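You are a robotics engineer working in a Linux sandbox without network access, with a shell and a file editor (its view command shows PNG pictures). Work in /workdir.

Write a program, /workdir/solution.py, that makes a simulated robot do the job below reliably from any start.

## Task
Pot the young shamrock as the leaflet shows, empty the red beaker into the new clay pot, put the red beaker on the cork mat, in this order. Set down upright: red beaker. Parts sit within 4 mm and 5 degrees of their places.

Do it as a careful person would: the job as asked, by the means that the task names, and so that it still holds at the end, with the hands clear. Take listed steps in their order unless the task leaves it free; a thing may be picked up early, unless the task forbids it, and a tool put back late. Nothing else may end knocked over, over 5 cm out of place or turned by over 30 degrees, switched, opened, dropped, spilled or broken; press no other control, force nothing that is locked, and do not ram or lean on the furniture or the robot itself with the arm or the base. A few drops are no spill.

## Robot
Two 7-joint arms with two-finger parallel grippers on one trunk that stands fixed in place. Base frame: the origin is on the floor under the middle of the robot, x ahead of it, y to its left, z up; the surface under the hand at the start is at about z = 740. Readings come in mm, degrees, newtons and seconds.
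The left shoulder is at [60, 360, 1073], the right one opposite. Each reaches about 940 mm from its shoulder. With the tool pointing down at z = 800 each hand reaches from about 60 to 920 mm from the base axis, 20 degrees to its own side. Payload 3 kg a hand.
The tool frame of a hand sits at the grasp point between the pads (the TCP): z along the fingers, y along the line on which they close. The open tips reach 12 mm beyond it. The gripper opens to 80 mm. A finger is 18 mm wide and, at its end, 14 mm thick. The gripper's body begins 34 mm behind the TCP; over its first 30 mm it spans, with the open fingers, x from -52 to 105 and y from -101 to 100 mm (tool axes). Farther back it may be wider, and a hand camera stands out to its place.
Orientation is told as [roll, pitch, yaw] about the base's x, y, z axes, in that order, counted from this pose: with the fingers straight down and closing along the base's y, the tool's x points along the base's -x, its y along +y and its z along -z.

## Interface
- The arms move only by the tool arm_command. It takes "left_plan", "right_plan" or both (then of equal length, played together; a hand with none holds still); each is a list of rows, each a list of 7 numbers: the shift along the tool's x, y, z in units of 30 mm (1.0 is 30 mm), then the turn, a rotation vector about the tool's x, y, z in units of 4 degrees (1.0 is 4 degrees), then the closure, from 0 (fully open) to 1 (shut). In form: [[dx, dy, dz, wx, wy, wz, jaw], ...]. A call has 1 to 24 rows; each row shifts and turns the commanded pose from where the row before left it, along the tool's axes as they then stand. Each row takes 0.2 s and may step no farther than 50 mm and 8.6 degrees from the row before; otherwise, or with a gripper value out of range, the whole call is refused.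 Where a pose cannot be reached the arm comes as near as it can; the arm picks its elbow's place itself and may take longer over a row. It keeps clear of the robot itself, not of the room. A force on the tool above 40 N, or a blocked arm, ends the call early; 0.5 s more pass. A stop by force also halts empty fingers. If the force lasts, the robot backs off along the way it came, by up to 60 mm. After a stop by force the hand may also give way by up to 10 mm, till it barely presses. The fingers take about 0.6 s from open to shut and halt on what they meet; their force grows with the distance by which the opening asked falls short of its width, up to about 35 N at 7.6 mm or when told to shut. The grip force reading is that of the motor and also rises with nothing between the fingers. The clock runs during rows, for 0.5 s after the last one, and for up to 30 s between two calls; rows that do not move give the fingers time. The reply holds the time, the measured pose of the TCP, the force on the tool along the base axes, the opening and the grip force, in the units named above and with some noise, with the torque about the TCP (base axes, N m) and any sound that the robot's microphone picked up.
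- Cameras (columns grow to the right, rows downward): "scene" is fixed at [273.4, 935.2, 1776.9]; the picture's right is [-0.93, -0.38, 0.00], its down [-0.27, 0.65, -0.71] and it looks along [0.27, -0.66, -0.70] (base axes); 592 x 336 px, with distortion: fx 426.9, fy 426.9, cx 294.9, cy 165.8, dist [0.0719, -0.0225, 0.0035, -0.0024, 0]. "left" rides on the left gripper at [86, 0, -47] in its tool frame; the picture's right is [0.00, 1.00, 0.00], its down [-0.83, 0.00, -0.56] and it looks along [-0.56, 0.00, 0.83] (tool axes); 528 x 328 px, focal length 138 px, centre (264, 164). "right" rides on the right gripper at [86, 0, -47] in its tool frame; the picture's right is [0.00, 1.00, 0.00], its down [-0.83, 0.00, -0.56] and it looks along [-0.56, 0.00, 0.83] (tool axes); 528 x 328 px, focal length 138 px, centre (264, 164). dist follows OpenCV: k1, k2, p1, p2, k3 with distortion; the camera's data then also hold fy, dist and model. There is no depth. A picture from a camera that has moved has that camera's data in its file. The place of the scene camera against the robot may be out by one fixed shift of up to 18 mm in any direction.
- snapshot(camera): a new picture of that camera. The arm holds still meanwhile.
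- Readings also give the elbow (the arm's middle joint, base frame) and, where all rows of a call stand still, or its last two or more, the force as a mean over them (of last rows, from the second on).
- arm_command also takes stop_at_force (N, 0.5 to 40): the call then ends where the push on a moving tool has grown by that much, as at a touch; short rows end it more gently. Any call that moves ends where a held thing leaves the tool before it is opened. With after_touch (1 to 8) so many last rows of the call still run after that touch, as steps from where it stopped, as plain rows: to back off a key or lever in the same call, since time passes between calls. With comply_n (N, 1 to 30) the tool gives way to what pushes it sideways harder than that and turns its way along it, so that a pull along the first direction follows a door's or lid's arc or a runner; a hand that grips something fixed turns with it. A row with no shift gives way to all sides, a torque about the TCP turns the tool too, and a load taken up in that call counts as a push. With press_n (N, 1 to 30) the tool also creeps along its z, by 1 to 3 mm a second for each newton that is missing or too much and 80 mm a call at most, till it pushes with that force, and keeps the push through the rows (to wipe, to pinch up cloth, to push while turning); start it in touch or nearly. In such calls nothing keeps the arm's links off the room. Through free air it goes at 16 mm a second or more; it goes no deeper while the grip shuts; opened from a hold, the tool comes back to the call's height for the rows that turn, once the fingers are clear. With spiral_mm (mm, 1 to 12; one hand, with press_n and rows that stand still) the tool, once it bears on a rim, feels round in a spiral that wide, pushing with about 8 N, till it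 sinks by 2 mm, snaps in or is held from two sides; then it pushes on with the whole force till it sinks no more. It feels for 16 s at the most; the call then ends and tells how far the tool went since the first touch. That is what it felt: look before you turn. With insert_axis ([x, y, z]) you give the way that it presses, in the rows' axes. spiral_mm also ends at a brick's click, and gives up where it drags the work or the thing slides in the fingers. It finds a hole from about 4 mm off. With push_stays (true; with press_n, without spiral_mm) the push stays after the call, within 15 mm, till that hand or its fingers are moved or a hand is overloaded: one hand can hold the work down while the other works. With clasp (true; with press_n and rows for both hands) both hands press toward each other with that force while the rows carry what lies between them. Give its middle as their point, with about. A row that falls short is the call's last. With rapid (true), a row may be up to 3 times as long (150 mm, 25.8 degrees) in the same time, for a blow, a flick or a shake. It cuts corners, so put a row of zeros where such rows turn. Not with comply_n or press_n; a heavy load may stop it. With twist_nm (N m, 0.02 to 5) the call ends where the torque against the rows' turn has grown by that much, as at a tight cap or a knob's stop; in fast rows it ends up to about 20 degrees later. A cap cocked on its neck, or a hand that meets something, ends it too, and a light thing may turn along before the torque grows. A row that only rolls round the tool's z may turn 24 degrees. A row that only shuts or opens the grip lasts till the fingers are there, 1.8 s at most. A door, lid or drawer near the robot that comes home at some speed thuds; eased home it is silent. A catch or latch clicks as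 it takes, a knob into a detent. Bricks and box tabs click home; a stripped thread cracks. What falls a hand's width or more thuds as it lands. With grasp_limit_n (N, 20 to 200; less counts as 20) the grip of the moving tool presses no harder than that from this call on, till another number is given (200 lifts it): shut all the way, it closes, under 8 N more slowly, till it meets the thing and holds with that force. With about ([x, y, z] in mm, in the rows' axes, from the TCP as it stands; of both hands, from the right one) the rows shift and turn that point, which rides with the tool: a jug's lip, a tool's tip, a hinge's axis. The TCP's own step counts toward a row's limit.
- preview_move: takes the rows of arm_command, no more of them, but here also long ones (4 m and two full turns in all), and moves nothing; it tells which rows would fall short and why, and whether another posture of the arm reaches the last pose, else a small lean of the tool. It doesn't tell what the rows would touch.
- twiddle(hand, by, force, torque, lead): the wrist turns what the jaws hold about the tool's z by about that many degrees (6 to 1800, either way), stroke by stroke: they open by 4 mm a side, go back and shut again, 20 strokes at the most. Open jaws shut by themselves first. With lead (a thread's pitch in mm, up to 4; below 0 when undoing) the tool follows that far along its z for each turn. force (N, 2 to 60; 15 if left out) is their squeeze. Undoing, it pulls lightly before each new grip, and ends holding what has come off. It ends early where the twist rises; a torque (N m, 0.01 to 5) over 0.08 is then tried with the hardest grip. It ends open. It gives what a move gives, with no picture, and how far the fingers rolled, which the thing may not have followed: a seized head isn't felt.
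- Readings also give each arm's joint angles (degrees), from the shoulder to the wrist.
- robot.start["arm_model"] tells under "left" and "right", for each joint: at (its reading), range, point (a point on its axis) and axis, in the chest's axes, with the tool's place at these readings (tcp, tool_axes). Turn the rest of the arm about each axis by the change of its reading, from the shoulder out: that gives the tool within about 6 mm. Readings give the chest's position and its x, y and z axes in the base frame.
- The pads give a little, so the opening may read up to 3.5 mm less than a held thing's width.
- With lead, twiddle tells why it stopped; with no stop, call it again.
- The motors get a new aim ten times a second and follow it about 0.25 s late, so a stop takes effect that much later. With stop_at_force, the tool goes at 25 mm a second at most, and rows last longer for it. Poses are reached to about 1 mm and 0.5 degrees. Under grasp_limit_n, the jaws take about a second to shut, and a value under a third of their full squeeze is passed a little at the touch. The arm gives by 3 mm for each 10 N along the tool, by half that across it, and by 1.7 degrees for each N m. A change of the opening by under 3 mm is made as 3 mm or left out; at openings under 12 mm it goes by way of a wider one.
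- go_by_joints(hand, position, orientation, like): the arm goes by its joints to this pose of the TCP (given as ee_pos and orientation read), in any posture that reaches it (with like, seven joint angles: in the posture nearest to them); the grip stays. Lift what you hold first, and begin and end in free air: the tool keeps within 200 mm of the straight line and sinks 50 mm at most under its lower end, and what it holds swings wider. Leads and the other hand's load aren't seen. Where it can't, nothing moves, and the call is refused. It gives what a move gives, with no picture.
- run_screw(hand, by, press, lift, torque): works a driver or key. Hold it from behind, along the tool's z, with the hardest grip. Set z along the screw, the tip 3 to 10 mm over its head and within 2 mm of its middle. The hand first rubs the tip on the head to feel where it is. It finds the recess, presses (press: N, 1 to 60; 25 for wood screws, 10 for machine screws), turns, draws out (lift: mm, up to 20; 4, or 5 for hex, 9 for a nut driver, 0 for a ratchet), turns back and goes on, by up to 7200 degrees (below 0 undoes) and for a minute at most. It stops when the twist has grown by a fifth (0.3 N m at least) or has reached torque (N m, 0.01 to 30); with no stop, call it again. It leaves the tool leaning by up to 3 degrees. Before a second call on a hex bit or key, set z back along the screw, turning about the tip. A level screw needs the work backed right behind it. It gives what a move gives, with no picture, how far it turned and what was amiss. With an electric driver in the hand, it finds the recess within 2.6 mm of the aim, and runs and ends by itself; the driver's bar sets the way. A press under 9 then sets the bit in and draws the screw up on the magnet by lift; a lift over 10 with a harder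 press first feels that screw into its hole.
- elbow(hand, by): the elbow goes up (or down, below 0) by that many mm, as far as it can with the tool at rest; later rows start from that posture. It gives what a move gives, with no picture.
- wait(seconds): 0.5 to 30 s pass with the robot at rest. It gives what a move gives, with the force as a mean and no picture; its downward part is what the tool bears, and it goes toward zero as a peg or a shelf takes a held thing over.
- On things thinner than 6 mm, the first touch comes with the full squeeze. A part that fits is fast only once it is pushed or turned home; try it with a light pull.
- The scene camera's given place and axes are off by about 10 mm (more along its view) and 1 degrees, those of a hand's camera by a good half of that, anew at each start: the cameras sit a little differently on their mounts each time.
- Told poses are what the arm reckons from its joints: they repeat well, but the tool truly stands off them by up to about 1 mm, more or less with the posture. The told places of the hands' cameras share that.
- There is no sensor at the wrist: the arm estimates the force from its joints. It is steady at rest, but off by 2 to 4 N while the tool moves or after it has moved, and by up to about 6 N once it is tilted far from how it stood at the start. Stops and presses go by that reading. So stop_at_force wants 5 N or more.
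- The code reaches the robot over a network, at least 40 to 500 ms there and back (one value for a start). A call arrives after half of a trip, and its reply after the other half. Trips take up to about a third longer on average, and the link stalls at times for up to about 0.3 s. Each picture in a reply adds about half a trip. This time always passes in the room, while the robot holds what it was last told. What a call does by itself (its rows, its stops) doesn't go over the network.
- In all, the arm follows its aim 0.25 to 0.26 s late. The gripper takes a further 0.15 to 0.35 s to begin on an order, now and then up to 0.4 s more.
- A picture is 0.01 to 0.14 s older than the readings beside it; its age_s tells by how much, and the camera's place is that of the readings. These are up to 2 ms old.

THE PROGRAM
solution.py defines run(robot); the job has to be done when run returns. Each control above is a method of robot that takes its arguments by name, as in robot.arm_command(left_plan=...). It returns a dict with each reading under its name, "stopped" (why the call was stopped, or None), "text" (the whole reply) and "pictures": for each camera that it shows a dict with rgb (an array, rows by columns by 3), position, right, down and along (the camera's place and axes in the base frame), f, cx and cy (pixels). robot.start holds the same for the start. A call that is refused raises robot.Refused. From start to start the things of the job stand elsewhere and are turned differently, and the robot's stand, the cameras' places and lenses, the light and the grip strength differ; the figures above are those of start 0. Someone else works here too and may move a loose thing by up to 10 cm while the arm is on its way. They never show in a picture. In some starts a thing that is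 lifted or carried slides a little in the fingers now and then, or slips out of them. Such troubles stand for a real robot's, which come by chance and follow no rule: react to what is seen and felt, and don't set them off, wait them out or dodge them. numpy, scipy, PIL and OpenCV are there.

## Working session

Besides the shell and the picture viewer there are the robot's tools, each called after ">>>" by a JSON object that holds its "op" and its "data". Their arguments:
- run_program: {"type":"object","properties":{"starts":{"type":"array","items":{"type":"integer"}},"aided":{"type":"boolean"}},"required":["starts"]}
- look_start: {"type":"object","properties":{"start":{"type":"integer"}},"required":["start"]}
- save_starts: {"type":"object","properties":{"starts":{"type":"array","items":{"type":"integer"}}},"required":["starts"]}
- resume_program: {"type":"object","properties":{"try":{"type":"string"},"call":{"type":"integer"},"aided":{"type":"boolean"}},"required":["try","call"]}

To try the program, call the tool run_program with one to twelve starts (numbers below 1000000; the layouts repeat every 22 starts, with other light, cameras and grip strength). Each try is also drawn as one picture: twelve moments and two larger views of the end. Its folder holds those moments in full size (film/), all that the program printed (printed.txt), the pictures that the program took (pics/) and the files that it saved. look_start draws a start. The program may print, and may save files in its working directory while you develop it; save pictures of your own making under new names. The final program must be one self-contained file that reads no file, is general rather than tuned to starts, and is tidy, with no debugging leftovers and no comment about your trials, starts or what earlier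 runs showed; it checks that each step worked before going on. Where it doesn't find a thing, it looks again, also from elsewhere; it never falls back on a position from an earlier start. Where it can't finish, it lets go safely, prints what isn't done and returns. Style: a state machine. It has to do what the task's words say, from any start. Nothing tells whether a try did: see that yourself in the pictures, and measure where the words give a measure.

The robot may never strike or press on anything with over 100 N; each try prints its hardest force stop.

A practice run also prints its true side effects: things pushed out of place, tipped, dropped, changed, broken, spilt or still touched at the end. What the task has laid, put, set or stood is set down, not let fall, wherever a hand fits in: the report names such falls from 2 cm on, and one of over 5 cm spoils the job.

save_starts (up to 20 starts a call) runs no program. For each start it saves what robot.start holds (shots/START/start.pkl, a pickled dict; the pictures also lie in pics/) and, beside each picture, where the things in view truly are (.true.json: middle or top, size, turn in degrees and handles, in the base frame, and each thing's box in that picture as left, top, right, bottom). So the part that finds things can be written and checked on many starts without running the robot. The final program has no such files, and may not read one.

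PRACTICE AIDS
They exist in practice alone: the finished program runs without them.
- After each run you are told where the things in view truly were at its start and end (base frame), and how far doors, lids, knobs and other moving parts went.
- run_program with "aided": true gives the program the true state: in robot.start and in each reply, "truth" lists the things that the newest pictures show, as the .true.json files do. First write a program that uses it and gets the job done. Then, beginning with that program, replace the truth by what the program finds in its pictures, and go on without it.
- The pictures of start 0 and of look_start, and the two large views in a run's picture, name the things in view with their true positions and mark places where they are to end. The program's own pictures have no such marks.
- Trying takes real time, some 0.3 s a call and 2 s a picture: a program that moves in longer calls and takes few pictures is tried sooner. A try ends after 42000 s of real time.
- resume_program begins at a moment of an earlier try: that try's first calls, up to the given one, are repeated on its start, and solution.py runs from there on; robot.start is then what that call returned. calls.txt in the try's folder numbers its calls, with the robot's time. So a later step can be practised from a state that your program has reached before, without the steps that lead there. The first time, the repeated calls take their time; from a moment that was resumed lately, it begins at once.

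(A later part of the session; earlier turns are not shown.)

```bash
cd /workdir; cat src/40_planner.py
```

```text
# ------------------------------------------------------------------------------------------------------- grips

# A way to take a thing: the tool's pose in the thing's frame, and how much it is disliked.
Grip = namedtuple("Grip", "tool cost")

# How a thing is handled: its grips, the jaws' opening before the grip, on the thing and by stages after it, the
# squeeze, how far above its seat it may be let go where the hand fits no deeper, and its play in the tool's axes.
Handling = namedtuple("Handling", "grips gap widths release squeeze drop play")


def wall_grips(point, azimuth, lean, depth, sways=(0,)):
    """One finger on each side of a wall that faces an azimuth; the fingers lean inward and may sway along it."""
    return [Grip(backed(frame(point, leaning(azimuth + 180, lean) @ turning(UP * side) @ turning((0, sway, 0))),
                        abs(sway) / 7 - depth), abs(sway) / 20) for side in (90, -90) for sway in sways]


def disc_grips(height):
    return [Grip(backed(frame(UP * (height - 4), leaning(0, lean, camera_up)), 10), lean / 6)
            for lean in (0, 7, 14, 22, 30) for camera_up in (False, True)]


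def tuft_grip(azimuth, radius, aside, height, skew, lean, cost):
    """A pinch on one tuft of leaves: the root ball is too soft to be gripped."""
    place = radius * heading(azimuth) + aside * heading(azimuth + 90) + UP * height
    return Grip(frame(place, leaning(azimuth + 180 + skew, lean)), cost)


HANDLING = {
    "stand": Handling([grip for azimuth in (0, 90, 180)
                       for grip in wall_grips(RECESS + 77.7 * heading(azimuth) + UP * 21, azimuth, 0, 0, (0, 20, -20))],
                      50, (17, 24), (44,), 200, 0, (6, 1, 4, 3, 6, 2)),
    "saucer": Handling(wall_grips((68.7, 0, 26.4), 0, 27, 2), 22, (2.5, 9), (18,), 200, 20, (6, 0.7, 4, 5, 8, 2)),
    "pot": Handling(wall_grips((67.5, 0, 86), 0, 7, 5), 34, (4.5, 12), (24,), 200, 0, (6, 0.7, 4, 4, 8, 2)),
    "drainage disc": Handling(disc_grips(12), 78, (51, 58), (57, 62), 20, 46, (2, 0.3, 1, 0.1, 0.3, 0)),
    "coir disc": Handling(disc_grips(13), 78, (51, 58), (57, 62), 20, 46, (2, 0.3, 1, 0.1, 0.3, 0)),
    "shamrock": Handling([tuft_grip(17, 13, -1.5, 104, -11, 22, 0), tuft_grip(17, 13, -1.5, 104, -11, 29, 0.3),
                          tuft_grip(165, 12, 2, 110, -4, 23, 2), tuft_grip(165, 12, 2, 110, -4, 29, 2.3),
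                          tuft_grip(235, 13.5, 0, 105, -13, 13, 6), tuft_grip(306, 14, -6, 107, -13, 15, 10),
                          tuft_grip(306, 14, -6, 107, -13, 24, 12), tuft_grip(91, 8, 0, 109, -18, 15, 16)],
                         80, (28, 41), (44, 80), 20, 0, (2, 2, 0.5, 2, 2, 0)),
    "label": Handling([Grip(frame(UP * height, leaning(90, lean)), cost)
                       for lean, height, cost in ((20, 38, 0), (28, 38, 1), (35, 38, 2), (13, 42, 1.5), (7, 47, 3))],
                      72, (52, 58), (68,), 200, 0, (3, 0.5, 3, 0.5, 6, 1)),
    "beaker": Handling([Grip(backed(frame(UP * 58, leaning(0, 86, True)), 2), 0)],
                       80, (49, 58), (80,), 200, 0, (6, 0.5, 2, 1, 8, 1)),
}
ROUND = ("saucer", "pot", "drainage disc", "coir disc", "beaker")

# The pour: at each tilt of the beaker, how far its lip is from the pot's axis and above the pot's foot.
POUR = ((0, 100, 250), (30, 90, 226), (60, 74, 172), (85, 62, 116), (100, 59, 104), (116, 58, 104), (128, 58, 115),
        (140, 59, 126), (146, 60, 130))
LIP = np.array([29.0, 0.0, 140.0])


def spins(pose):
    return np.array([pose @ upright(yaw=yaw) for yaw in range(0, 360, 15)])


def placings(name, pose):
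    """The goals of setting a thing down. A goal is a sequence of the thing's poses."""
    return (spins(pose) if name in ROUND + ("shamrock",) else pose[None])[:, None]


def pourings(pot):
    """The goals of pouring from any side; the hand is on either side of the beaker, and turned off the leaves."""
    return np.array([[around @ upright(-radius, 0, height, -15 * np.sign(side)) @ frame(axes=turning((0, tilt, 0)))
                      @ upright(*-LIP, side) for tilt, radius, height in POUR]
                     for around in spins(pot) for side in (90, -90, 60, -60)])


# ---------------------------------------------------------------------------------------------------- planning

STANDOFF = 45.0

Transfer = namedtuple("Transfer", "cost arm name start grip joints goals")
Delivery = namedtuple("Delivery", "path goal")


def densified(poses, step=25.0, turn=10.0):
    dense = [poses[0]]
    for first, second in zip(poses, poses[1:]):
        count = int(max(np.divide(apart(first, second), (step, turn)))) + 1
        dense += [blend(first, second, share / count) for share in range(1, count + 1)]
    return np.array(dense)


def aloft(tool):
    """A tool pose, raised until the hand passes over everything on the table."""
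    return shifted(tool, UP * max(0.0, TABLE + 350 - 100 * tool[2, 2] ** 2 - tool[2, 3]))


def assess(arm, tools, riders, world, margin):
    """The cost of each sequence of tool poses, infinite if it is out of reach or too tight, and its first posture."""
    count, length = tools.shape[:2]
    gaps = world.clearance(tools.reshape(-1, 4, 4), riders).reshape(count, length).min(axis=1)
    costs, joints = np.full(count, np.inf), np.zeros((count, 7))
    free = (gaps >= margin * arm.caution) & (np.linalg.norm(place_of(tools) - arm.chain.shoulder, axis=-1).max(axis=1) < 1000)
    if free.any():
        postures, strain = arm.chain.solve(tools[free].reshape(-1, 4, 4), arm.caution)
        strain[arm.chain.clearance(postures, world) < 6 * arm.caution] = np.inf
        costs[free] = strain.reshape(-1, length).max(axis=1) + 20 / (gaps[free] + 5)
        joints[free] = postures[::length]
    return costs, joints


def passable(arm, joints, tools, world):
    """The last posture on a way through tool poses; None if the arm cannot follow it or would touch something."""
    postures, strain = arm.chain.trace(joints, densified(tools), arm.caution)
    free = np.isfinite(strain) and arm.chain.clearance(postures, world).min() > 5 * arm.caution - 1
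    return postures[-1] if free else None


def assess_picks(arm, name, starts, grip, world):
    tools = starts @ grip
    before = backed(tools, STANDOFF)
    keys = np.stack([tools, before, shifted(before, UP * 60), np.array([aloft(tool) for tool in before])], axis=1)
    return assess(arm, keys, gripper_points(HANDLING[name].gap), world.without(name), 2.0)


def assess_goals(arm, name, goals, grip, world):
    """The cost and first posture of each goal, and the goals raised to where the hand fits."""
    handling, world = HANDLING[name], world.without(name)
    riders = gripper_points(handling.release[-1])
    if goals.shape[1] > 1:
        riders = np.vstack([gripper_points(handling.widths[1]), apply(inverse(grip), SHAPES[name].skin)])
        return (*assess(arm, goals[:, ::2] @ grip, riders, world, 2.0), goals)
    goals, tight = goals.copy(), np.ones(len(goals), bool)
    for _ in range(handling.drop // 2):
        tight[tight] = world.clearance(goals[tight, 0] @ grip, riders, 3.0) < 1.5
        if not tight.any():
            break
        goals[tight, 0, 2, 3] += 2
    tools = goals[:, 0] @ grip
    return (*assess(arm, np.stack([tools, backed(tools, STANDOFF)], axis=1), riders, world, 1.5), goals)


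def carry_path(name, start, end, turn, grip, world):
    """Poses of a thing from start to end, turning it about the vertical and passing low over what is in the way."""
    count = int(max(np.linalg.norm(place_of(end - start)[:2]) / 25, abs(turn) / 10)) + 2
    track = np.array([frame(place_of(start) + share * place_of(end - start) * (1, 1, 0),
                            turning(UP * turn * (share - 1)) @ end[:3, :3]) for share in np.linspace(0, 1, count)])
    riders = np.vstack([SHAPES[name].skin, apply(grip, gripper_points(HANDLING[name].widths[1]))])
    track[:, 2, 3] = min(start[2, 3], end[2, 3])
    track[[0, -1], 2, 3] = start[2, 3], end[2, 3]
    tight = np.ones(count, bool)
    while tight.any():
        tight[tight] = world.clearance(track[tight], riders) < 22
        track[tight, 2, 3] += 8
    heights = maximum_filter1d(track[:, 2, 3], 5)
    track[:, 2, 3] = np.minimum(np.maximum.accumulate(heights), np.maximum.accumulate(heights[::-1])[::-1])
    return track


def deliver(arm, joints, name, start, goal, grip, world):
    """The way on which an arm takes a held thing from its pose to just above a goal; None if there is none."""
    world = world.without(name)
    turn = wrapped(yaw_of(goal[0]) - yaw_of(start))
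    for turn in [turn, turn - 360 * np.sign(turn)][:1 + (abs(turn) > 90)]:
        path = carry_path(name, start, goal[0], turn, grip, world)
        if passable(arm, joints, np.concatenate([[start], path, goal]) @ grip, world) is not None:
            return Delivery(path, goal)
    return None


def posture_change(first, second):
    return np.abs(first - second) @ (0.3, 0.3, 1.0, 0.3, 1.5, 0.5, 0.5)


def plan_delivery(arm, name, start, goals, world):
    """The best way to one of the goals for the thing that an arm holds."""
    grip = inverse(start) @ arm.pose
    costs, joints, goals = assess_goals(arm, name, goals, grip, world)
    costs += posture_change(joints, arm.joints) + np.linalg.norm(place_of(goals[:, 0] - start), axis=1) / 100
    ways = (deliver(arm, arm.joints, name, start, goals[k], grip, world)
            for k in np.argsort(costs)[:12] if np.isfinite(costs[k]))
    return next(filter(None, ways), None)


def plan_transfer(arms, name, goals, world):
    """The best arm and grip to take a thing to one of the goals; None if there is none."""
    starts = spins(world[name]) if name in ROUND else world[name][None]
    options = []
    for arm, grip in product(arms, HANDLING[name].grips):
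        pick_costs, picks = assess_picks(arm, name, starts, grip.tool, world)
        if np.isfinite(pick_costs).any():
            goal_costs, places, raised_goals = assess_goals(arm, name, goals, grip.tool, world)
            costs = grip.cost + pick_costs[:, None] + goal_costs + posture_change(picks[:, None], places)
            options += [(Transfer(costs[i, j], arm, name, starts[i], grip.tool, picks[i], goals), raised_goals[j])
                        for i, j in zip(*np.nonzero(np.isfinite(costs)))]
    for transfer, goal in sorted(options, key=lambda option: option[0].cost)[:25]:
        arm, tool = transfer.arm, transfer.start @ transfer.grip
        before = backed(tool, STANDOFF)
        if (passable(arm, transfer.joints, [tool, before, aloft(before)], world.without(name)) is not None
                and deliver(arm, transfer.joints, name, transfer.start, goal, transfer.grip, world)):
            return transfer
    return None


def free_spots(name, world, ground):
    """Places on the known ground where a thing can be put aside, and the room round it there."""
    spots = raised(grid_of(TABLE_REGION, 20.0), TABLE).reshape(-1, 3)
    spots = spots[[cv2.pointPolygonTest(ground, tuple(spot[:2]), True) > 0.7 * SHAPES[name].radius for spot in spots]]
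    room = np.min([world.without(name).distance(spots + UP * z, 180.0, table=False) for z in (3, 80)], axis=0)
    room -= SHAPES[name].radius
    return spots[room > 14], room[room > 14]


def spread_spots(arms, name, world, ground, central):
    """A few free spots, well apart: the roomy and near ones first, and if asked those that both arms reach."""
    spots, room = free_spots(name, world, ground)
    reaches = [np.linalg.norm((spots - arm.chain.shoulder)[:, :2], axis=1) for arm in arms]
    reach = np.max(reaches, axis=0) if central else np.min(reaches, axis=0) + 30
    costs = np.maximum(reach, 730) / 30 + 100 / room + np.linalg.norm(spots - place_of(world[name]), axis=1) / 300
    for _ in range(8):
        if np.isfinite(costs).any():
            spot = spots[costs.argmin()]
            costs[np.linalg.norm(spots - spot, axis=1) < 55] = np.inf
            yield spot


def pickable(arms, name, world):
    starts = spins(world[name]) if name in ROUND else world[name][None]
    return any(np.isfinite(assess_picks(arm, name, starts, grip.tool, world)[0]).any()
               for arm, grip in product(arms, HANDLING[name].grips))


def plan_detour(arms, name, goals, world, ground, other, limit):
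    """Put the thing itself, or another one that is in its way, aside, so that the transfer costs less than a limit."""
    if not pickable(arms, other, world):
        return None
    for spot in spread_spots(arms, other, world, ground, other == name):
        options = []
        for yaw in range(0, 360, 60) if other == name == "shamrock" else [0]:
            aside = upright(*spot, yaw)
            second = plan_transfer(arms, name, goals, world.moved(other, aside))
            if second and second.cost < limit:
                any_turn = other in ROUND or other != name
                options.append((second.cost, placings(other, aside) if any_turn else aside[None, None]))
        for _, asides in sorted(options, key=lambda option: option[0]):
            first = plan_transfer(arms, other, asides, world)
            if first:
                return first
    return None


def plan_step(arms, name, goals, world, ground, loose):
    """The next transfer toward taking a thing to a goal; it may put a loose thing, or this one, aside first."""
    direct = plan_transfer(arms, name, goals, world)
    if direct and direct.cost < 15:
        return direct
    limit = direct.cost - 6 if direct else np.inf
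    for other in loose:
        freed = other != name and plan_transfer(arms, name, goals, world.without(other))
        detour = freed and freed.cost < limit and plan_detour(arms, name, goals, world, ground, other, limit)
        if detour:
            return detour
    return (name in loose and plan_detour(arms, name, goals, world, ground, name, limit)) or direct


def assembled(world, stand):
    return World({**world, "stand": stand, **{name: stand @ seat for name, seat in SEATS.items()}})


def workable(arms, world, stand):
    """Whether the label can be put in, and the soil poured, with the stand in this pose."""
    done = assembled(world, stand).without("beaker")
    if min(np.linalg.norm((place_of(done["pot"]) - arm.chain.shoulder)[:2]) for arm in arms) > 840:
        return False
    label = plan_transfer(arms, "label", done["label"][None, None], done.moved("label", world["label"]))
    return label and label.cost < 15 and any(np.isfinite(assess_goals(
        arm, "beaker", pourings(done["pot"]), HANDLING["beaker"].grips[0].tool, done)[0]).any() for arm in arms)


def plan_stand(arms, world, ground):
    """The smallest move of the stand that makes it workable; None if there is none."""
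    moves = [(distance / 42 + abs(turn) / 26 + 3 * (distance > 42 or abs(turn) > 26), distance * heading(azimuth), turn)
             for distance in (0, 21, 42, 70, 100, 140) for azimuth in range(0, 360 if distance else 1, 30)
             for turn in (0, 13, -13, 26, -26, 50, -50, 90, -90, 135, -135, 180)]
    skin = SHAPES["stand"].skin
    for _, shift, turn in sorted(moves, key=lambda move: move[0]):
        stand = shifted(world["stand"], shift) @ upright(yaw=turn)
        if (min(cv2.pointPolygonTest(ground, tuple(p[:2]), True) for p in apply(stand, skin[::7])) > -15
                and world.without("stand").clearance(stand[None], skin, table=False)[0] > 10
                and workable(arms, world, stand)):
            transfer = plan_transfer(arms, "stand", stand[None, None], world)
            if transfer:
                return transfer
    return None


def plan_view(arm, eye, target, world):
    """The easiest tool pose that has the camera at the eye with the target well in view, and its posture."""
    axes = [leaning(azimuth, lean) for azimuth in range(0, 360, 20) for lean in (-28, -14, 0, 14)]
    tools = np.array([frame(eye - a @ LENS, a) for a in axes if (a @ GAZE) @ unit(target - eye) > 0.925])
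    costs, joints = assess(arm, tools[:, None], gripper_points(80), world, 12.0)
    best = np.argmin(costs + posture_change(joints, arm.joints))
    return (tools[best], joints[best]) if np.isfinite(costs[best]) else None


def plan_peek(arm, name, start, target, side, world):
    """The way to a pose from which the camera of a loaded hand sees the target past one side of the load."""
    grip = inverse(start) @ arm.pose
    goals = []
    for axes in (spins(start) @ grip)[:, :3, :3]:
        eye = target - 380 * unit(axes @ (GAZE + (0, 0.9 * side, 0)) - 0.3 * UP)
        goals.append([frame(eye - axes @ LENS, axes) @ inverse(grip)])
    return plan_delivery(arm, name, start, np.array(goals), world)
```

```bash
cd /workdir; cat src/50_job.py; cat debug_tail.py; cat build.sh
```

```text
# --------------------------------------------------------------------------------------------------------- job

STEPS = ("saucer", "pot", "drainage disc", "coir disc", "shamrock", "label", "soil", "beaker")

# What each part is aimed at while it is carried. The beaker hides its goals, so it goes by the last look at them.
BEARERS = {"saucer": "stand", "pot": "saucer", "drainage disc": "pot", "coir disc": "pot", "shamrock": "pot",
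           "label": "stand"}

# Where the left camera surveys the table from, with the hand's azimuth and lean; the right one mirrors it.
SURVEY = (((570, 330, 1080), 0, -8), ((700, 400, 1050), -80, -15), ((600, 60, 1080), -15, -15),
          ((720, -10, 1040), 75, -10), ((550, 200, 1010), -25, 12))
PARKED = (430.0, 480.0, 1120.0)
LANDMARKS = ("saucer", "pot", "beaker", "stand", "mat")
TALL = ("saucer", "pot", "shamrock", "label", "beaker")
TOUCH = 7.0


class Stuck(Exception):
    """The job cannot go on."""


class Job:
    """The state machine. Each state is a method that returns the next state."""

    def __init__(self, robot):
        self.robot, self.readings = robot, dict(robot.start)
        self.arms = [Arm(robot, side, self.readings) for side in ("left", "right")]
        self.cameras = {arm: Camera() for arm in self.arms}
        self.world, self.ground, self.doubted = World(), None, set()
        self.todo, self.flaws = list(STEPS), []
        self.tries, self.alarms, self.stumbles = Counter(), Counter(), 0
        self.arm = self.name = self.transfer = self.asides = self.held = self.delivery = None

    def run(self):
        state = self.survey
        try:
            while state:
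                state = state()
        except (Stuck, self.robot.Refused) as reason:
            print("Stopped:", reason)
            self.give_up()
        for arm in self.arms:
            self.park(arm)
        for line in self.flaws + [step + ": not done" for step in self.todo]:
            print(line)

    # States

    def survey(self):
        """Look over the table with both hands, calibrate their cameras and find every thing."""
        views = self.sweep()
        for camera in self.cameras.values():
            camera.white = learn_white([view for view in views if view.camera is camera])
        for name in LANDMARKS:
            self.world[name] = search(name, views, self.world, margin=12)[0]
        fit(views, self.world, dict.fromkeys(LANDMARKS, RESTING), (8, 6, 4, 3, 2, 1.5), tuple(self.cameras.values()))
        missing = [name for name in [*SEARCHES, "drainage disc"] if not self.find(name, views)]
        for name in missing:
            self.world.pop(name, None)
        for name in missing:
            if name != "leaflet" and not self.seek(name):
                raise Stuck("cannot find the " + name)
        turns = [self.world["stand"] @ upright(yaw=yaw) for yaw in (0, 180)]
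        self.world["stand"] = max(turns, key=lambda pose: darkness(views, self.world, apply(pose, SLOT[None])))
        self.ground = cv2.convexHull(np.vstack([apply(pose, SHAPES[name].skin)[:, :2]
                                                for name, pose in self.world.items()]).astype(np.float32))
        if not self.examine("shamrock"):
            self.doubted.add("shamrock")
        return self.locate

    def locate(self):
        """Find again whatever is not where it was thought to be; what bears other things comes first."""
        for name in sorted(self.doubted, key=list(SHAPES).index):
            if not self.seek(name):
                raise Stuck("cannot find the " + name)
        self.doubted.clear()
        return self.judge

    def judge(self):
        """A step is done when its thing has been seen in its place; one that is nearly there is tried again."""
        step = self.todo[0]
        if step != "soil":
            miss = np.linalg.norm(place_of(self.world[step] - self.seat()))
            final = miss < 20 and (step.endswith("disc") or self.tries[step] > 5)
            if miss < (15 if step == "beaker" else 4 if final or step == "saucer" else 2.5):
                self.todo.pop(0)
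            elif final:
                self.flaws.append("%s: %.0f mm off its place" % (self.todo.pop(0), miss))
        return self.choose if self.todo else None

    def choose(self):
        """Plan the next transfer: the next step itself, or one that makes room for it."""
        step = self.todo[0]
        self.tries[step] += 1
        if self.tries[step] > 10:
            raise Stuck("too many tries at the " + step)
        goals = self.goals()
        if step == "saucer" and not workable(self.arms, self.world, self.world["stand"]):
            self.transfer = plan_stand(self.arms, self.world, self.ground)
        else:
            loose = [name for name in reversed(self.todo) if name not in ("soil", "label")]
            self.transfer = plan_step(self.arms, step.replace("soil", "beaker"), goals, self.world, self.ground, loose)
        if not self.transfer:
            raise Stuck("no way to handle the " + step)
        self.arm, self.name = self.transfer.arm, self.transfer.name
        self.asides = None if self.transfer.goals is goals else self.transfer.goals
        self.world[self.name] = self.transfer.start
        return self.approach

    def approach(self):
        """Bring the open jaws round the thing by stages, looking at each whether it is still there."""
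        arm, name, grip = self.arm, self.name, self.transfer.grip
        before, opening = backed(grip, STANDOFF), HANDLING[name].gap
        rise = max(0.0, SHAPES[name].height + 12 - apply(before, gripper_points(opening))[:, 2].min())
        stages = densified([shifted(before, UP * rise), before, grip][int(rise < 5):], step=30)
        if not self.travel(arm, self.world[name] @ stages[0], self.transfer.joints, opening):
            return self.recover
        for stage in [*stages[1:], grip]:
            view = self.look(arm)
            self.watch(view)
            if (self.doubted or not self.confirm(name, view, faint=stage is grip)
                    or not arm.follow([self.world[name] @ stage], step=10, stop_at_force=TOUCH)):
                return self.recover
        return self.grasp

    def grasp(self):
        """Close the jaws and lift; their opening and the camera tell whether the thing is held."""
        arm, handling = self.arm, HANDLING[self.name]
        arm.set_jaws(0, grasp_limit_n=handling.squeeze)
        if not handling.widths[0] < arm.opening < handling.widths[1]:
            return self.recover
        self.held, self.stumbles = inverse(arm.pose) @ self.world[self.name], 0
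        if arm.follow([shifted(arm.pose, UP * 24)], step=8) and self.weigh_up(self.look(arm)):
            return self.carry
        return self.recover

    def carry(self):
        """Take the thing to just above its goal, and correct that by sight until both agree."""
        arm, name = self.arm, self.name
        for looks in range(6):
            start = arm.pose @ self.held
            self.delivery = plan_delivery(arm, name, start, self.goals() if self.asides is None else self.asides,
                                          self.world)
            if not self.delivery:
                return self.divert
            if not arm.follow(self.delivery.path @ inverse(self.held), step=25, turn=5):
                return self.recover
            distance, angle = apart(start, shifted(self.delivery.path[-1], UP * (start - self.delivery.path[-1])[2, 3]))
            if looks == 5 or looks and distance < 2.5 and angle < 2:
                return self.pour if len(self.delivery.goal) > 1 else self.set_down
            view = self.look(arm)
            if not self.weigh_up(view):
                return self.recover
            if self.asides is None and name in BEARERS and not self.confirm(BEARERS[name], view):
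                if not self.seek("stand"):
                    self.doubted.add("stand")
                    return self.divert
                if name == "saucer" and not workable(self.arms, self.world, self.world["stand"]):
                    return self.divert

    def divert(self):
        """The goal cannot be reached with this grip: head for a free spot."""
        if self.asides is not None and len(self.asides) > 24:
            raise Stuck("nowhere to put the " + self.name)
        self.asides = self.free_places()
        return self.carry

    def pour(self):
        """Tip the beaker slowly with its lip between the leaves and the rim, and right it again."""
        arm, tools = self.arm, self.delivery.goal @ inverse(self.held)
        emptied = arm.follow(tools[:4], step=15, turn=4) and arm.follow(tools[4:], step=5, turn=1)
        if emptied:
            self.robot.wait(seconds=1.0)
            self.todo.pop(0)
        reached = np.argmin([apart(arm.pose, tool)[1] for tool in tools])
        if arm.follow(tools[reached::-1], step=15, turn=5) and self.weigh_up(self.look(arm)):
            return self.carry
        return self.recover

    def set_down(self):
        """Lower the thing until it rests, let go and draw back."""
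        arm, name, handling = self.arm, self.name, HANDLING[self.name]
        goal = self.delivery.goal[0]
        tool = goal @ inverse(self.held)
        overshoot = 0.0 if handling.drop and self.asides is None or name == "shamrock" else 1.5
        arm.follow([shifted(tool, UP * -overshoot)], step=5, stop_at_force=TOUCH)
        if name == "label" and (arm.pose - tool)[2, 3] > 3:
            arm.command([[0.0] * 6 + [arm.closure]], press_n=8, spiral_mm=4,
                        insert_axis=(-arm.pose[2, :3]).tolist())
        if not self.holding():
            return self.recover
        if (arm.pose - tool)[2, 3] > 4 and self.tries[self.todo[0]] < 8:
            self.tries[self.todo[0]] += 1
            arm.follow([shifted(arm.pose, UP * 20)], step=10)
            return self.carry
        self.world[name] = shifted(goal, UP * ((TABLE if self.asides is not None else self.seat()[2, 3]) - goal[2, 3]))
        self.release()
        return self.check

    def check(self):
        """Measure where the thing has come to rest."""
        bearers = [] if self.asides is not None else ["mat" if self.name == "beaker" else "stand"]
        if not self.examine(self.name, *bearers):
            self.doubted.add(self.name)
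        return self.locate

    def recover(self):
        """A move was cut short. With the thing still in hand, find another way; else draw back and look again."""
        if self.holding():
            self.stumbles += 1
            if self.stumbles < 5:
                return self.carry if self.stumbles < 3 else self.divert
        self.let_go()
        self.doubted.add(self.name)
        return self.locate

    # What the states share: goals

    def seat(self):
        """The place of the thing of the present step; the stack is kept to the middle of what bears it."""
        step = self.todo[0]
        if step not in SEATS:
            return shifted(self.world["mat"], UP * SHAPES["mat"].height)
        seat = self.world["stand"] @ SEATS[step]
        below = [] if step == "label" else self.placed()[step != "pot":]
        centres = [place_of(seat)] + [place_of(self.world[part]) for part in below]
        return shifted(seat, ((np.min(centres, axis=0) + np.max(centres, axis=0)) / 2 - place_of(seat)) * (1, 1, 0))

    def placed(self):
        return [part for part in SEATS if part not in self.todo]

    def goals(self):
        return pourings(self.world["pot"]) if self.todo[0] == "soil" else placings(self.todo[0], self.seat())

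    def free_places(self):
        """The goals of putting the held thing aside."""
        world = self.world.moved(self.name, self.arm.pose @ self.held)
        return np.concatenate([spins(frame(spot))[:, None]
                               for spot in spread_spots([self.arm], self.name, world, self.ground, False)])

    # Looking

    def look(self, arm):
        picture = self.robot.snapshot(camera=arm.side)["pictures"][arm.side]
        load = World({self.name: arm.pose @ self.held} if self.held is not None and arm is self.arm else {})
        return View(picture, self.cameras[arm], arm.pose, arm.opening, load)

    def sweep(self):
        """Pictures of the whole table."""
        views = []
        for arm in self.arms:
            for eye, azimuth, lean in SURVEY:
                axes = leaning(azimuth * arm.outward, lean)
                tool = frame(np.multiply(eye, (1, arm.outward, 1)) - axes @ LENS, axes)
                self.travel(arm, tool, arm.chain.solve(tool[None])[0][0])
                views.append(self.look(arm))
        return views

    def look_from(self, eye, target):
        """A picture from a given place, as a list that is empty if no hand gets there."""
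        for arm in sorted(self.arms, key=lambda arm: (arm is not self.arm, -arm.outward * target[1])):
            choice = plan_view(arm, eye, target, self.world)
            if choice and self.travel(arm, *choice):
                return [self.look(arm)]
        return []

    def find(self, name, views, region=TABLE_REGION, base=TABLE):
        """Search the views for a thing that stands at some height. True if it is found."""
        if name == "drainage disc":
            result = fit_holes(views, region, base)
            found = result.support > 0.65
        else:
            pose, score = search(name, views, self.world, LEAFLET_REGION if name == "leaflet" else region, base)
            pose = shifted(pose, UP * 7 * (name == "label" and base == TABLE))
            result = fit(views, self.world.moved(name, pose), {name: RESTING})[name]
            found = score > 0.3 and (result.support > SURE or name in ("shamrock", "leaflet"))
        if found:
            self.note(name, result.pose)
        return found

    def note(self, name, pose):
        """Enter a thing's new pose, and take along what belongs to it."""
        if name == "stand" and name in self.world:
            pose = pose @ upright(yaw=180 * (abs(wrapped(yaw_of(pose) - yaw_of(self.world[name]))) > 90))
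        if name in ROUND and name in self.world:
            pose = upright(*place_of(pose), yaw_of(self.world[name]))
        stack = ["stand"] + self.placed()
        if name in stack and name in self.world:
            change = pose @ inverse(self.world[name])
            self.world.update({part: change @ self.world[part] for part in stack})
        if name == "label" and (name not in self.world or apart(self.world[name], self.world["block"])[0] < 10):
            self.world["block"] = shifted(pose, UP * -7)
        self.world[name] = pose

    def confirm(self, name, view, faint=False):
        """False if a view shows that a thing is not where it is thought to be; else its pose is refined."""
        result = measure(name, view, self.world.without(*view.load))
        if result.count < FEW or name == "shamrock" and result.pose[2, 3] > TABLE + 20:
            return True
        near = np.linalg.norm(place_of(result.pose - self.world[name])) < 7
        if near and result.support > (0.7 if name == "stand" else SURE):
            self.note(name, result.pose)
            return True
        return near and faint and result.support > GONE or not self.alarm(name)

    def alarm(self, name):
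        """Whether to heed a view that misses a thing: one found again and again in one step is just hard to see."""
        self.alarms[self.todo[0], name] += 1
        return self.alarms[self.todo[0], name] <= 2

    def watch(self, view):
        """Doubt the tall things on the table that a view shows to be gone."""
        for name in set(TALL) - set(self.placed()) - {self.name}:
            if np.linalg.norm(place_of(self.world[name]) - view.eye) < 400:
                result = fit_leaves(view, self.world) if name == "shamrock" else measure(name, view, self.world)
                if result.count >= FEW and result.support < GONE and self.alarm(name):
                    self.doubted.add(name)

    def examine(self, name, *bearers):
        """Measure a thing, and those that bear it, from close above. True if it is about where it was thought."""
        foot = place_of(self.world[name])
        eye = foot + UP * (FOLIAGE_EYE if name == "shamrock" else SHAPES[name].height + 190)
        for view in self.look_from(eye - 130 * self.world[name][:3, 1] * (name == "label"), foot):
            self.watch(view)
            self.doubted.update(bearer for bearer in bearers if not self.confirm(bearer, view))
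            result = (fit_foliage(view, self.world[name]) if name == "shamrock"
                      else measure(name, view, self.world, RESTING))
            if result.support > SURE:
                self.note(name, result.pose)
                return True
        return False

    def seek(self, name):
        """Look for a thing round its last place, then all over the table. True if it is found."""
        def found(views, region, base=TABLE):
            return views and self.find(name, views, region, base) and (name != "shamrock" or self.examine(name))

        if name in self.world:
            views = []
            for side in (1, -1):
                views += self.look_round(place_of(self.world[name]), side)
                result = measure(name, views[-1], self.world) if views and name != "shamrock" else None
                if result and result.count >= FEW and result.support > 0.75:
                    # A glance past a load is too coarse for small corrections.
                    if self.held is None or np.linalg.norm(place_of(result.pose - self.world[name])) > 5:
                        self.note(name, result.pose)
                    return True
            last = self.world[name]
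            if (last[2, 3] > TABLE + 3 and found(views, surroundings(last, 140), last[2, 3])
                    or found(views, surroundings(last, 240))):
                return True
        return self.held is None and found(self.sweep(), TABLE_REGION)

    def look_round(self, target, side):
        """A picture of a place from one side, as a list that is empty if no hand gets there."""
        if self.held is None:
            return self.look_from(target + (-130, 70 * side, 320), target)
        arm = self.arm
        delivery = plan_peek(arm, self.name, arm.pose @ self.held, target, side, self.world)
        return [self.look(arm)] if delivery and arm.follow(delivery.path @ inverse(self.held)) else []

    def weigh_up(self, view):
        """Measure how the thing sits in the hand. False if it is not there."""
        name, handling = self.name, HANDLING[self.name]
        if not self.holding():
            return False
        # The shamrock hangs loosely, and stands up on its foot again when it is let go.
        pivot = view.load[name] if name == "shamrock" else view.tool
        result = measure(name, view, view.load, handling.play, pivot)
        if result.support > SURE:
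            standing = upright(*place_of(result.pose), yaw_of(view.load[name]))
            self.held = inverse(view.tool) @ (standing if name == "shamrock" else result.pose)
        return True

    # Moving

    def travel(self, arm, tool, joints, opening=80):
        """Take an empty hand to a pose, straight if that is free and else from above. True if it got there."""
        for other in self.arms:
            if other is not arm:
                self.park(other)
        self.arm, arm.closure = arm, 1 - opening / 80
        way = densified([arm.pose, tool])
        posture = passable(arm, arm.joints, way, self.world)
        if (posture is None or posture_change(posture, joints) > 0.8
                or self.world.clearance(way, gripper_points(80), 40.0).min() < 25):
            high = aloft(tool)
            arm.follow([aloft(arm.pose)])
            posture = passable(arm, joints, [tool, high], World())
            if posture is None or not arm.swing(high, posture):
                return False
            return arm.follow([shifted(tool, UP * min(90, (high - tool)[2, 3]))]) and arm.follow(
                [tool], step=8, stop_at_force=TOUCH)
        return arm.follow([tool], step=45, turn=8)

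    def park(self, arm):
        tool = frame(np.multiply(PARKED, (1, arm.outward, 1)), POINTING_DOWN)
        if apart(arm.pose, tool)[0] > 20:
            arm.follow([aloft(arm.pose)])
            arm.swing(tool, arm.chain.solve(tool[None])[0][0])

    def release(self):
        """Open the jaws and draw back."""
        for opening in HANDLING[self.name].release if self.arm.closure == 1 else ():
            self.arm.set_jaws(opening)
        self.held = None
        self.arm.follow([backed(self.arm.pose, STANDOFF)], step=10)

    def let_go(self):
        """Lower whatever is still held until it rests, open the jaws and draw back."""
        if self.held is not None:
            load = self.arm.pose @ self.held
            self.world[self.name] = self.world.settled(self.name, load)
            if self.holding():
                self.arm.follow([shifted(self.arm.pose, UP * (self.world[self.name] - load)[2, 3])], step=5,
                                stop_at_force=TOUCH)
        self.release()

    def holding(self):
        return (self.held is not None and not self.arm.slipped
                and self.arm.opening > HANDLING[self.name].widths[0] - 2)

    def give_up(self):
        """Put whatever is still held down on a free spot."""
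        if self.holding():
            load = self.arm.pose @ self.held
            delivery = plan_delivery(self.arm, self.name, load, self.free_places(), self.world)
            if delivery:
                self.arm.follow(delivery.path @ inverse(self.held))
            self.let_go()


def run(robot):
    Job(robot).run()


import pickle as _pk, traceback as _tb, time as _time
_NAMES={'wooden pot stand':'stand','yellow name label':'label','glazed saucer':'saucer','new clay pot':'pot','drainage disc':'drainage disc','coir disc':'coir disc','young shamrock':'shamrock','red beaker':'beaker','cork mat':'mat','little label block':'block','leaflet':'leaflet'}
class _Spy:
    def __init__(s,r):
        s.r=r; s.start=r.start; s.Refused=r.Refused; s.T={}; s.U={}; s.t=0; s.job=None; s.f=open('log.txt','w'); s.n=0; s.views=0; s.take(r.start,'start',{})
    def log(s,*a): print('%5.1f #%d'%(s.t,s.n),*a,file=s.f,flush=True)
    def take(s,rep,what,kw):
        s.t=rep.get('time_s',s.t); j=s.job
        if rep.get('stopped'): s.log('   STOP',what,str(rep['stopped'])[:90])
        txt=rep.get('text','')
        for line in txt.split('\n'):
            if any(w in line.lower() for w in ('sound','heard','short','spiral','felt')): s.log('   TEXT',line[:5],line[line.find('can:')+4:][:110] if 'can:' in line else line[:160],np.round(rep.get(j.arm.side+'_joint angles',0)) if j and j.arm else '')
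        for t in rep.get('truth') or []:
            k=_NAMES.get(t['name'])
            if 'tuft' in t['name']: s.U[t['name'][:3]]=t
            if not k or 'centre' not in t: continue
            o=s.T.get(k); s.T[k]=t
            if o and j and not (j.name==k and j.arm and j.arm.closure==1):
                d=np.subtract(t['centre'],o['centre'])
                if np.linalg.norm(d[:2])>2.5: s.log('   MOVED',k,o['centre'],d,'yaw',t['yaw']-o['yaw'],'tilt',t['tilt'],what,'tcp',np.round(place_of(j.arm.pose)-o['centre']) if j.arm else '', '->',np.round(np.subtract(rep.get(j.arm.side+'_ee_pos',(0,0,0)),o['centre'])) if j.arm else '')
    def __getattr__(s,n):
        f=getattr(s.r,n)
        def g(**k):
            s.n+=1
            try: rep=f(**k)
            except s.Refused as e: s.log('   REFUSED',n,str(e)[:150]); raise
            s.take(rep,n,k); return rep
        return g
    def err(s,k,P):
        t=s.T.get(k)
        if not t or P is None: return '?'
        h={'shamrock':23,'leaflet':0}.get(k,SHAPES[k].height/2); d=apply(P,UP[None]*h)[0]-t['centre']
        per={'stand':360,'mat':90,'label':360,'shamrock':360}.get(k)
        return 'e(%.1f,%.1f,%.1f'%tuple(d)+(' y%.0f'%((yaw_of(P)-t['yaw']+per/2)%per-per/2) if per else '')+(' t%.0f/%d'%(tilt_of(P),t['tilt']) if t['tilt'] or tilt_of(P)>.5 else '')+')'
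    def miss(s,k):
        if k not in s.T or 'stand' not in s.T: return ''
        b=s.T['mat' if k=='beaker' else 'stand']; t=s.T[k]; P=upright(*b['centre'][:2],740,b['yaw'])@SEATS.get(k,np.eye(4))
        return 'TRUEMISS (%.1f,%.1f) z%d tilt%d'%(*((t['centre']-place_of(P))@P[:3,:3])[:2],t['foot_top_z'][0],t['tilt'])
def run(robot):
    S=_Spy(robot); job=S.job=Job(S); G=globals(); last={}
    def wrapf(n):
        f=G[n]
        def g(*a,**k):
            r=f(*a,**k); last[n]=r; return r
        G[n]=g
    for n in ('fit','fit_foliage','search','measure','fit_holes'): wrapf(n)
    def F(k,w='measure'):
        r=last.get('fit',{}).get(k) if w=='fit' else last.get(w); return 's%.2f/%d %s'%(r.support,r.count,S.err(k,r.pose)) if r else ''
    def wrap(n,after):
        f=getattr(job,n)
        def g(*a,**k):
            t0=_time.process_time(); r=f(*a,**k); m=after(r,*a)
            if m is not None: S.log(n,m,'(%.0fs cpu)'%(_time.process_time()-t0) if n=='choose' else '')
            return r
        g.__name__=n; setattr(job,n,g)
    def looked(v,arm):
        S.views+=1
        if SAVE: _pk.dump(dict(rgb=v.rgb.astype(np.uint8),told=v.told,f=v.focal,c=v.centre,tool=v.tool,opening=v.opening,joints=arm.joints,load=dict(v.load),mount=v.camera.mount,white=v.camera.white,side=arm.side,world=dict(job.world),truth=dict(S.T)),open('v%03d.pkl'%S.views,'wb'))
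    wrap('look',looked)
    nm=lambda r:getattr(r,'__name__',r)
    wrap('survey',lambda r:' '.join(k[:4]+S.err(k,p) for k,p in job.world.items() if k!='leaflet')+' mounts %s'%[np.round(place_of(c.mount),1).tolist() for c in job.cameras.values()])
    wrap('choose',lambda r:r and '== %s: %s %s grip%d cost%.0f %s'%(job.todo[0],job.name,job.arm.side,[np.allclose(g.tool,job.transfer.grip) for g in HANDLING[job.name].grips].index(True),job.transfer.cost,'' if job.asides is None else 'ASIDE %s'%np.round(place_of(job.asides[0,0]))))
    for n in ('approach','carry','divert','pour','recover'): wrap(n,lambda r:'-> '+nm(r) if nm(r) in('recover','divert','choose') else None)
    def slid():
        t=S.T.get(job.name); n=inverse(job.transfer.grip); h={'shamrock':23}.get(job.name,SHAPES[job.name].height/2)
        return np.round(apply(inverse(job.arm.pose),np.array([t['centre']]))[0]-apply(n,UP[None]*h)[0],1) if t else ''
    wrap('grasp',lambda r:'open %.1f -> %s intool %s'%(job.arm.opening,nm(r),slid()))
    wrap('set_down',lambda r:'-> %s goal z%.0f %s'%(nm(r),job.delivery.goal[0,2,3],S.miss(job.name)))
    wrap('judge',lambda r:job.name and '%s %s todo %d %s'%(job.name,S.miss(job.name),len(job.todo),job.flaws or ''))
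    wrap('confirm',lambda r,k,v:'v%d %s %s %s'%(S.views,k,r,F(k))) 
    wrap('weigh_up',lambda r,v:'v%d %s o%.1f prior%s %s'%(S.views,r,v.opening,S.err(job.name,v.load[job.name]),F(job.name)))
    wrap('examine',lambda r,k,*a:'v%d %s %s '%(S.views,k,r)+('%.2f %s'%(last['fit_foliage'].support,S.err(k,last['fit_foliage'].pose)) if k=='shamrock' and 'fit_foliage' in last else F(k)))
    wrap('find',lambda r,k,*a:None if r and job.ground is None else 'v%d %s %s %.2f %s'%(S.views,k,r,last['search'][1],F(k,'fit_holes' if k[0]=='d' else 'fit')))
    wrap('seek',lambda r,k:'v%d %s %s %s'%(S.views,k,bool(r),S.err(k,job.world.get(k))))
    wrap('watch',lambda r,v:'v%d doubted %s'%(S.views,job.doubted) if job.doubted else None)
    wrap('travel',lambda r,*a:None if r else 'FAILED')
    pour=job.pour
    def poured():
        R=apply(job.delivery.goal[5],ring(29,140)); az=bearing(R[R[:,2].argmin()]-place_of(job.world['pot'])); S.log('POUR az %.0f plant-rel %.0f'%(az,(az-S.T['shamrock']['yaw'])%360),S.err('pot',job.world['pot']),S.err('beaker',job.arm.pose@job.held),S.miss('shamrock')); return pour()
    job.pour=poured
    rel=job.release
    def release():
        k=job.name
        if not job.holding() or not job.delivery: return rel()
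        cen=lambda:np.array(S.T[k]['centre'],float)
        g=place_of(job.delivery.goal[0])+UP*{'shamrock':23}.get(k,SHAPES[k].height/2); a=cen(); t=S.T[k]['tilt']; o=job.arm.opening; P=job.arm.pose; rel(); b=cen()
        y=unit(P[:3,1]*(1,1,0)); ax=np.column_stack([np.cross(UP,y),y,UP])
        S.log('REL',k[:4],'g%d'%[np.allclose(x.tool,job.transfer.grip) for x in HANDLING[k].grips].index(True),'o%.1f t%d'%(o,t),*np.round((a-g)@ax,1),'>',*np.round((b-g)@ax,1))
    job.release=release
    HOOK(job,S)
    try: job.run()
    except Exception: S.log(_tb.format_exc()); print(_tb.format_exc()[-300:])
    if not job.todo and AFTER:
        pot=place_of(job.world['pot'])
        for d in ((0,0,290),(-110,-90,250),(-110,90,250)): job.look_from(pot+d,pot+UP*40)
        job.park(job.arm)
    S.log('END todo',job.todo,job.flaws,' '.join(k[:4]+' '+S.miss(k)[9:] for k in list(SEATS)+['beaker']))
SAVE=AFTER=True
def HOOK(job,S): pass
#!/bin/bash
# build.sh [debug [extra tail]]
cd /workdir; cat src/*.py > solution.py
[ -n "$1" ] && cat debug_tail.py >> solution.py
[ -n "$2" ] && cat "$2" >> solution.py
python3 -m py_compile solution.py && wc -l solution.py
```

```bash
cd /workdir; cat xp.sh; cat tmp/st8h* 2>/dev/null | head -c 600; ls tmp | head -50; cat /tmp/pl1.py; cat ed.py
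```

```text
#!/bin/bash
cat /tmp/${ST:-st11h}.py /tmp/x_p.py > /tmp/t.py; echo "$1" >> /tmp/t.py; /workdir/build.sh debug /tmp/t.py
a.png
b.png
bundle.pkl
cal.pkl
cal4.pkl
extra.pkl
helds.pkl
hull.npy
leaves.npy
pl.py
pl1.py
r0.png
r1.png
s0.png
s1.png
tops.pkl
v3.py
exec(open('/tmp/pl.py').read())
for n in map(int,sys.argv[1:]):
    W=full(n); arms=arms_of(n); G=ground_of(W); s='%d '%n; t0=time.time()
    if not workable(arms,W,W['stand']):
        T=plan_stand(arms,W,G)
        if T: g=T.goals[0,0]; s+='STAND %s %.0fmm %.0fdeg '%(T.arm.side[0],*apart(g,W['stand'])); W['stand']=g
        else: s+='STAND NONE '
        s+='(%.0fs) '%(time.time()-t0)
    todo=list(SEATS)+['soil','beaker']
    for i,name in enumerate(todo):
        t0=time.time(); thing='beaker' if name=='soil' else name
        goal=W['stand']@SEATS[name] if name in SEATS else shifted(W['mat'],UP*5.6)
        goals=pourings(W['pot']) if name=='soil' else placings(name,goal)
        s+=name[:4]+':'
        for _ in range(4):
            T=plan_step(arms,thing,goals,W,G,[k for k in todo[i:][::-1] if k not in('soil','label')])
            if not T: s+='NONE'; break
            gi=[k for k,g in enumerate(HANDLING[T.name].grips) if np.allclose(g.tool,T.grip)]
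            s+='%s%d=%.0f'%(T.arm.side[0],gi[0],T.cost)
            if T.goals is goals: break
            W[T.name]=T.goals[0,0]; s+='[%s>%d,%d]'%(T.name[:2],*place_of(W[T.name])[:2])
        s+=' '+('(%.0fs) '%(time.time()-t0) if time.time()-t0>8 else '')
        if name!='soil': W[name]=goal
    print(s,flush=True)
def sub(f,*pairs):
    p='/workdir/'+f; s=open(p).read()
    for a,b in zip(pairs[::2],pairs[1::2]):
        assert s.count(a)==1,(s.count(a),a[:80]); s=s.replace(a,b)
    open(p,'w').write(s)
def method(f,name,new):
    import re
    p='/workdir/'+f; s=open(p).read()
    m=list(re.finditer(r'^( *)def %s\(.*?(?=^\1(?:def |@|# |class |[A-Z_]+ = )|^\S|\Z)'%name,s,re.S|re.M)); assert len(m)==1,(name,len(m))
    old=m[0].group(0); tail=old[len(old.rstrip('\n')):]
    open(p,'w').write(s[:m[0].start()]+(new.strip('\n')+tail if new else '')+s[m[0].end():])
```

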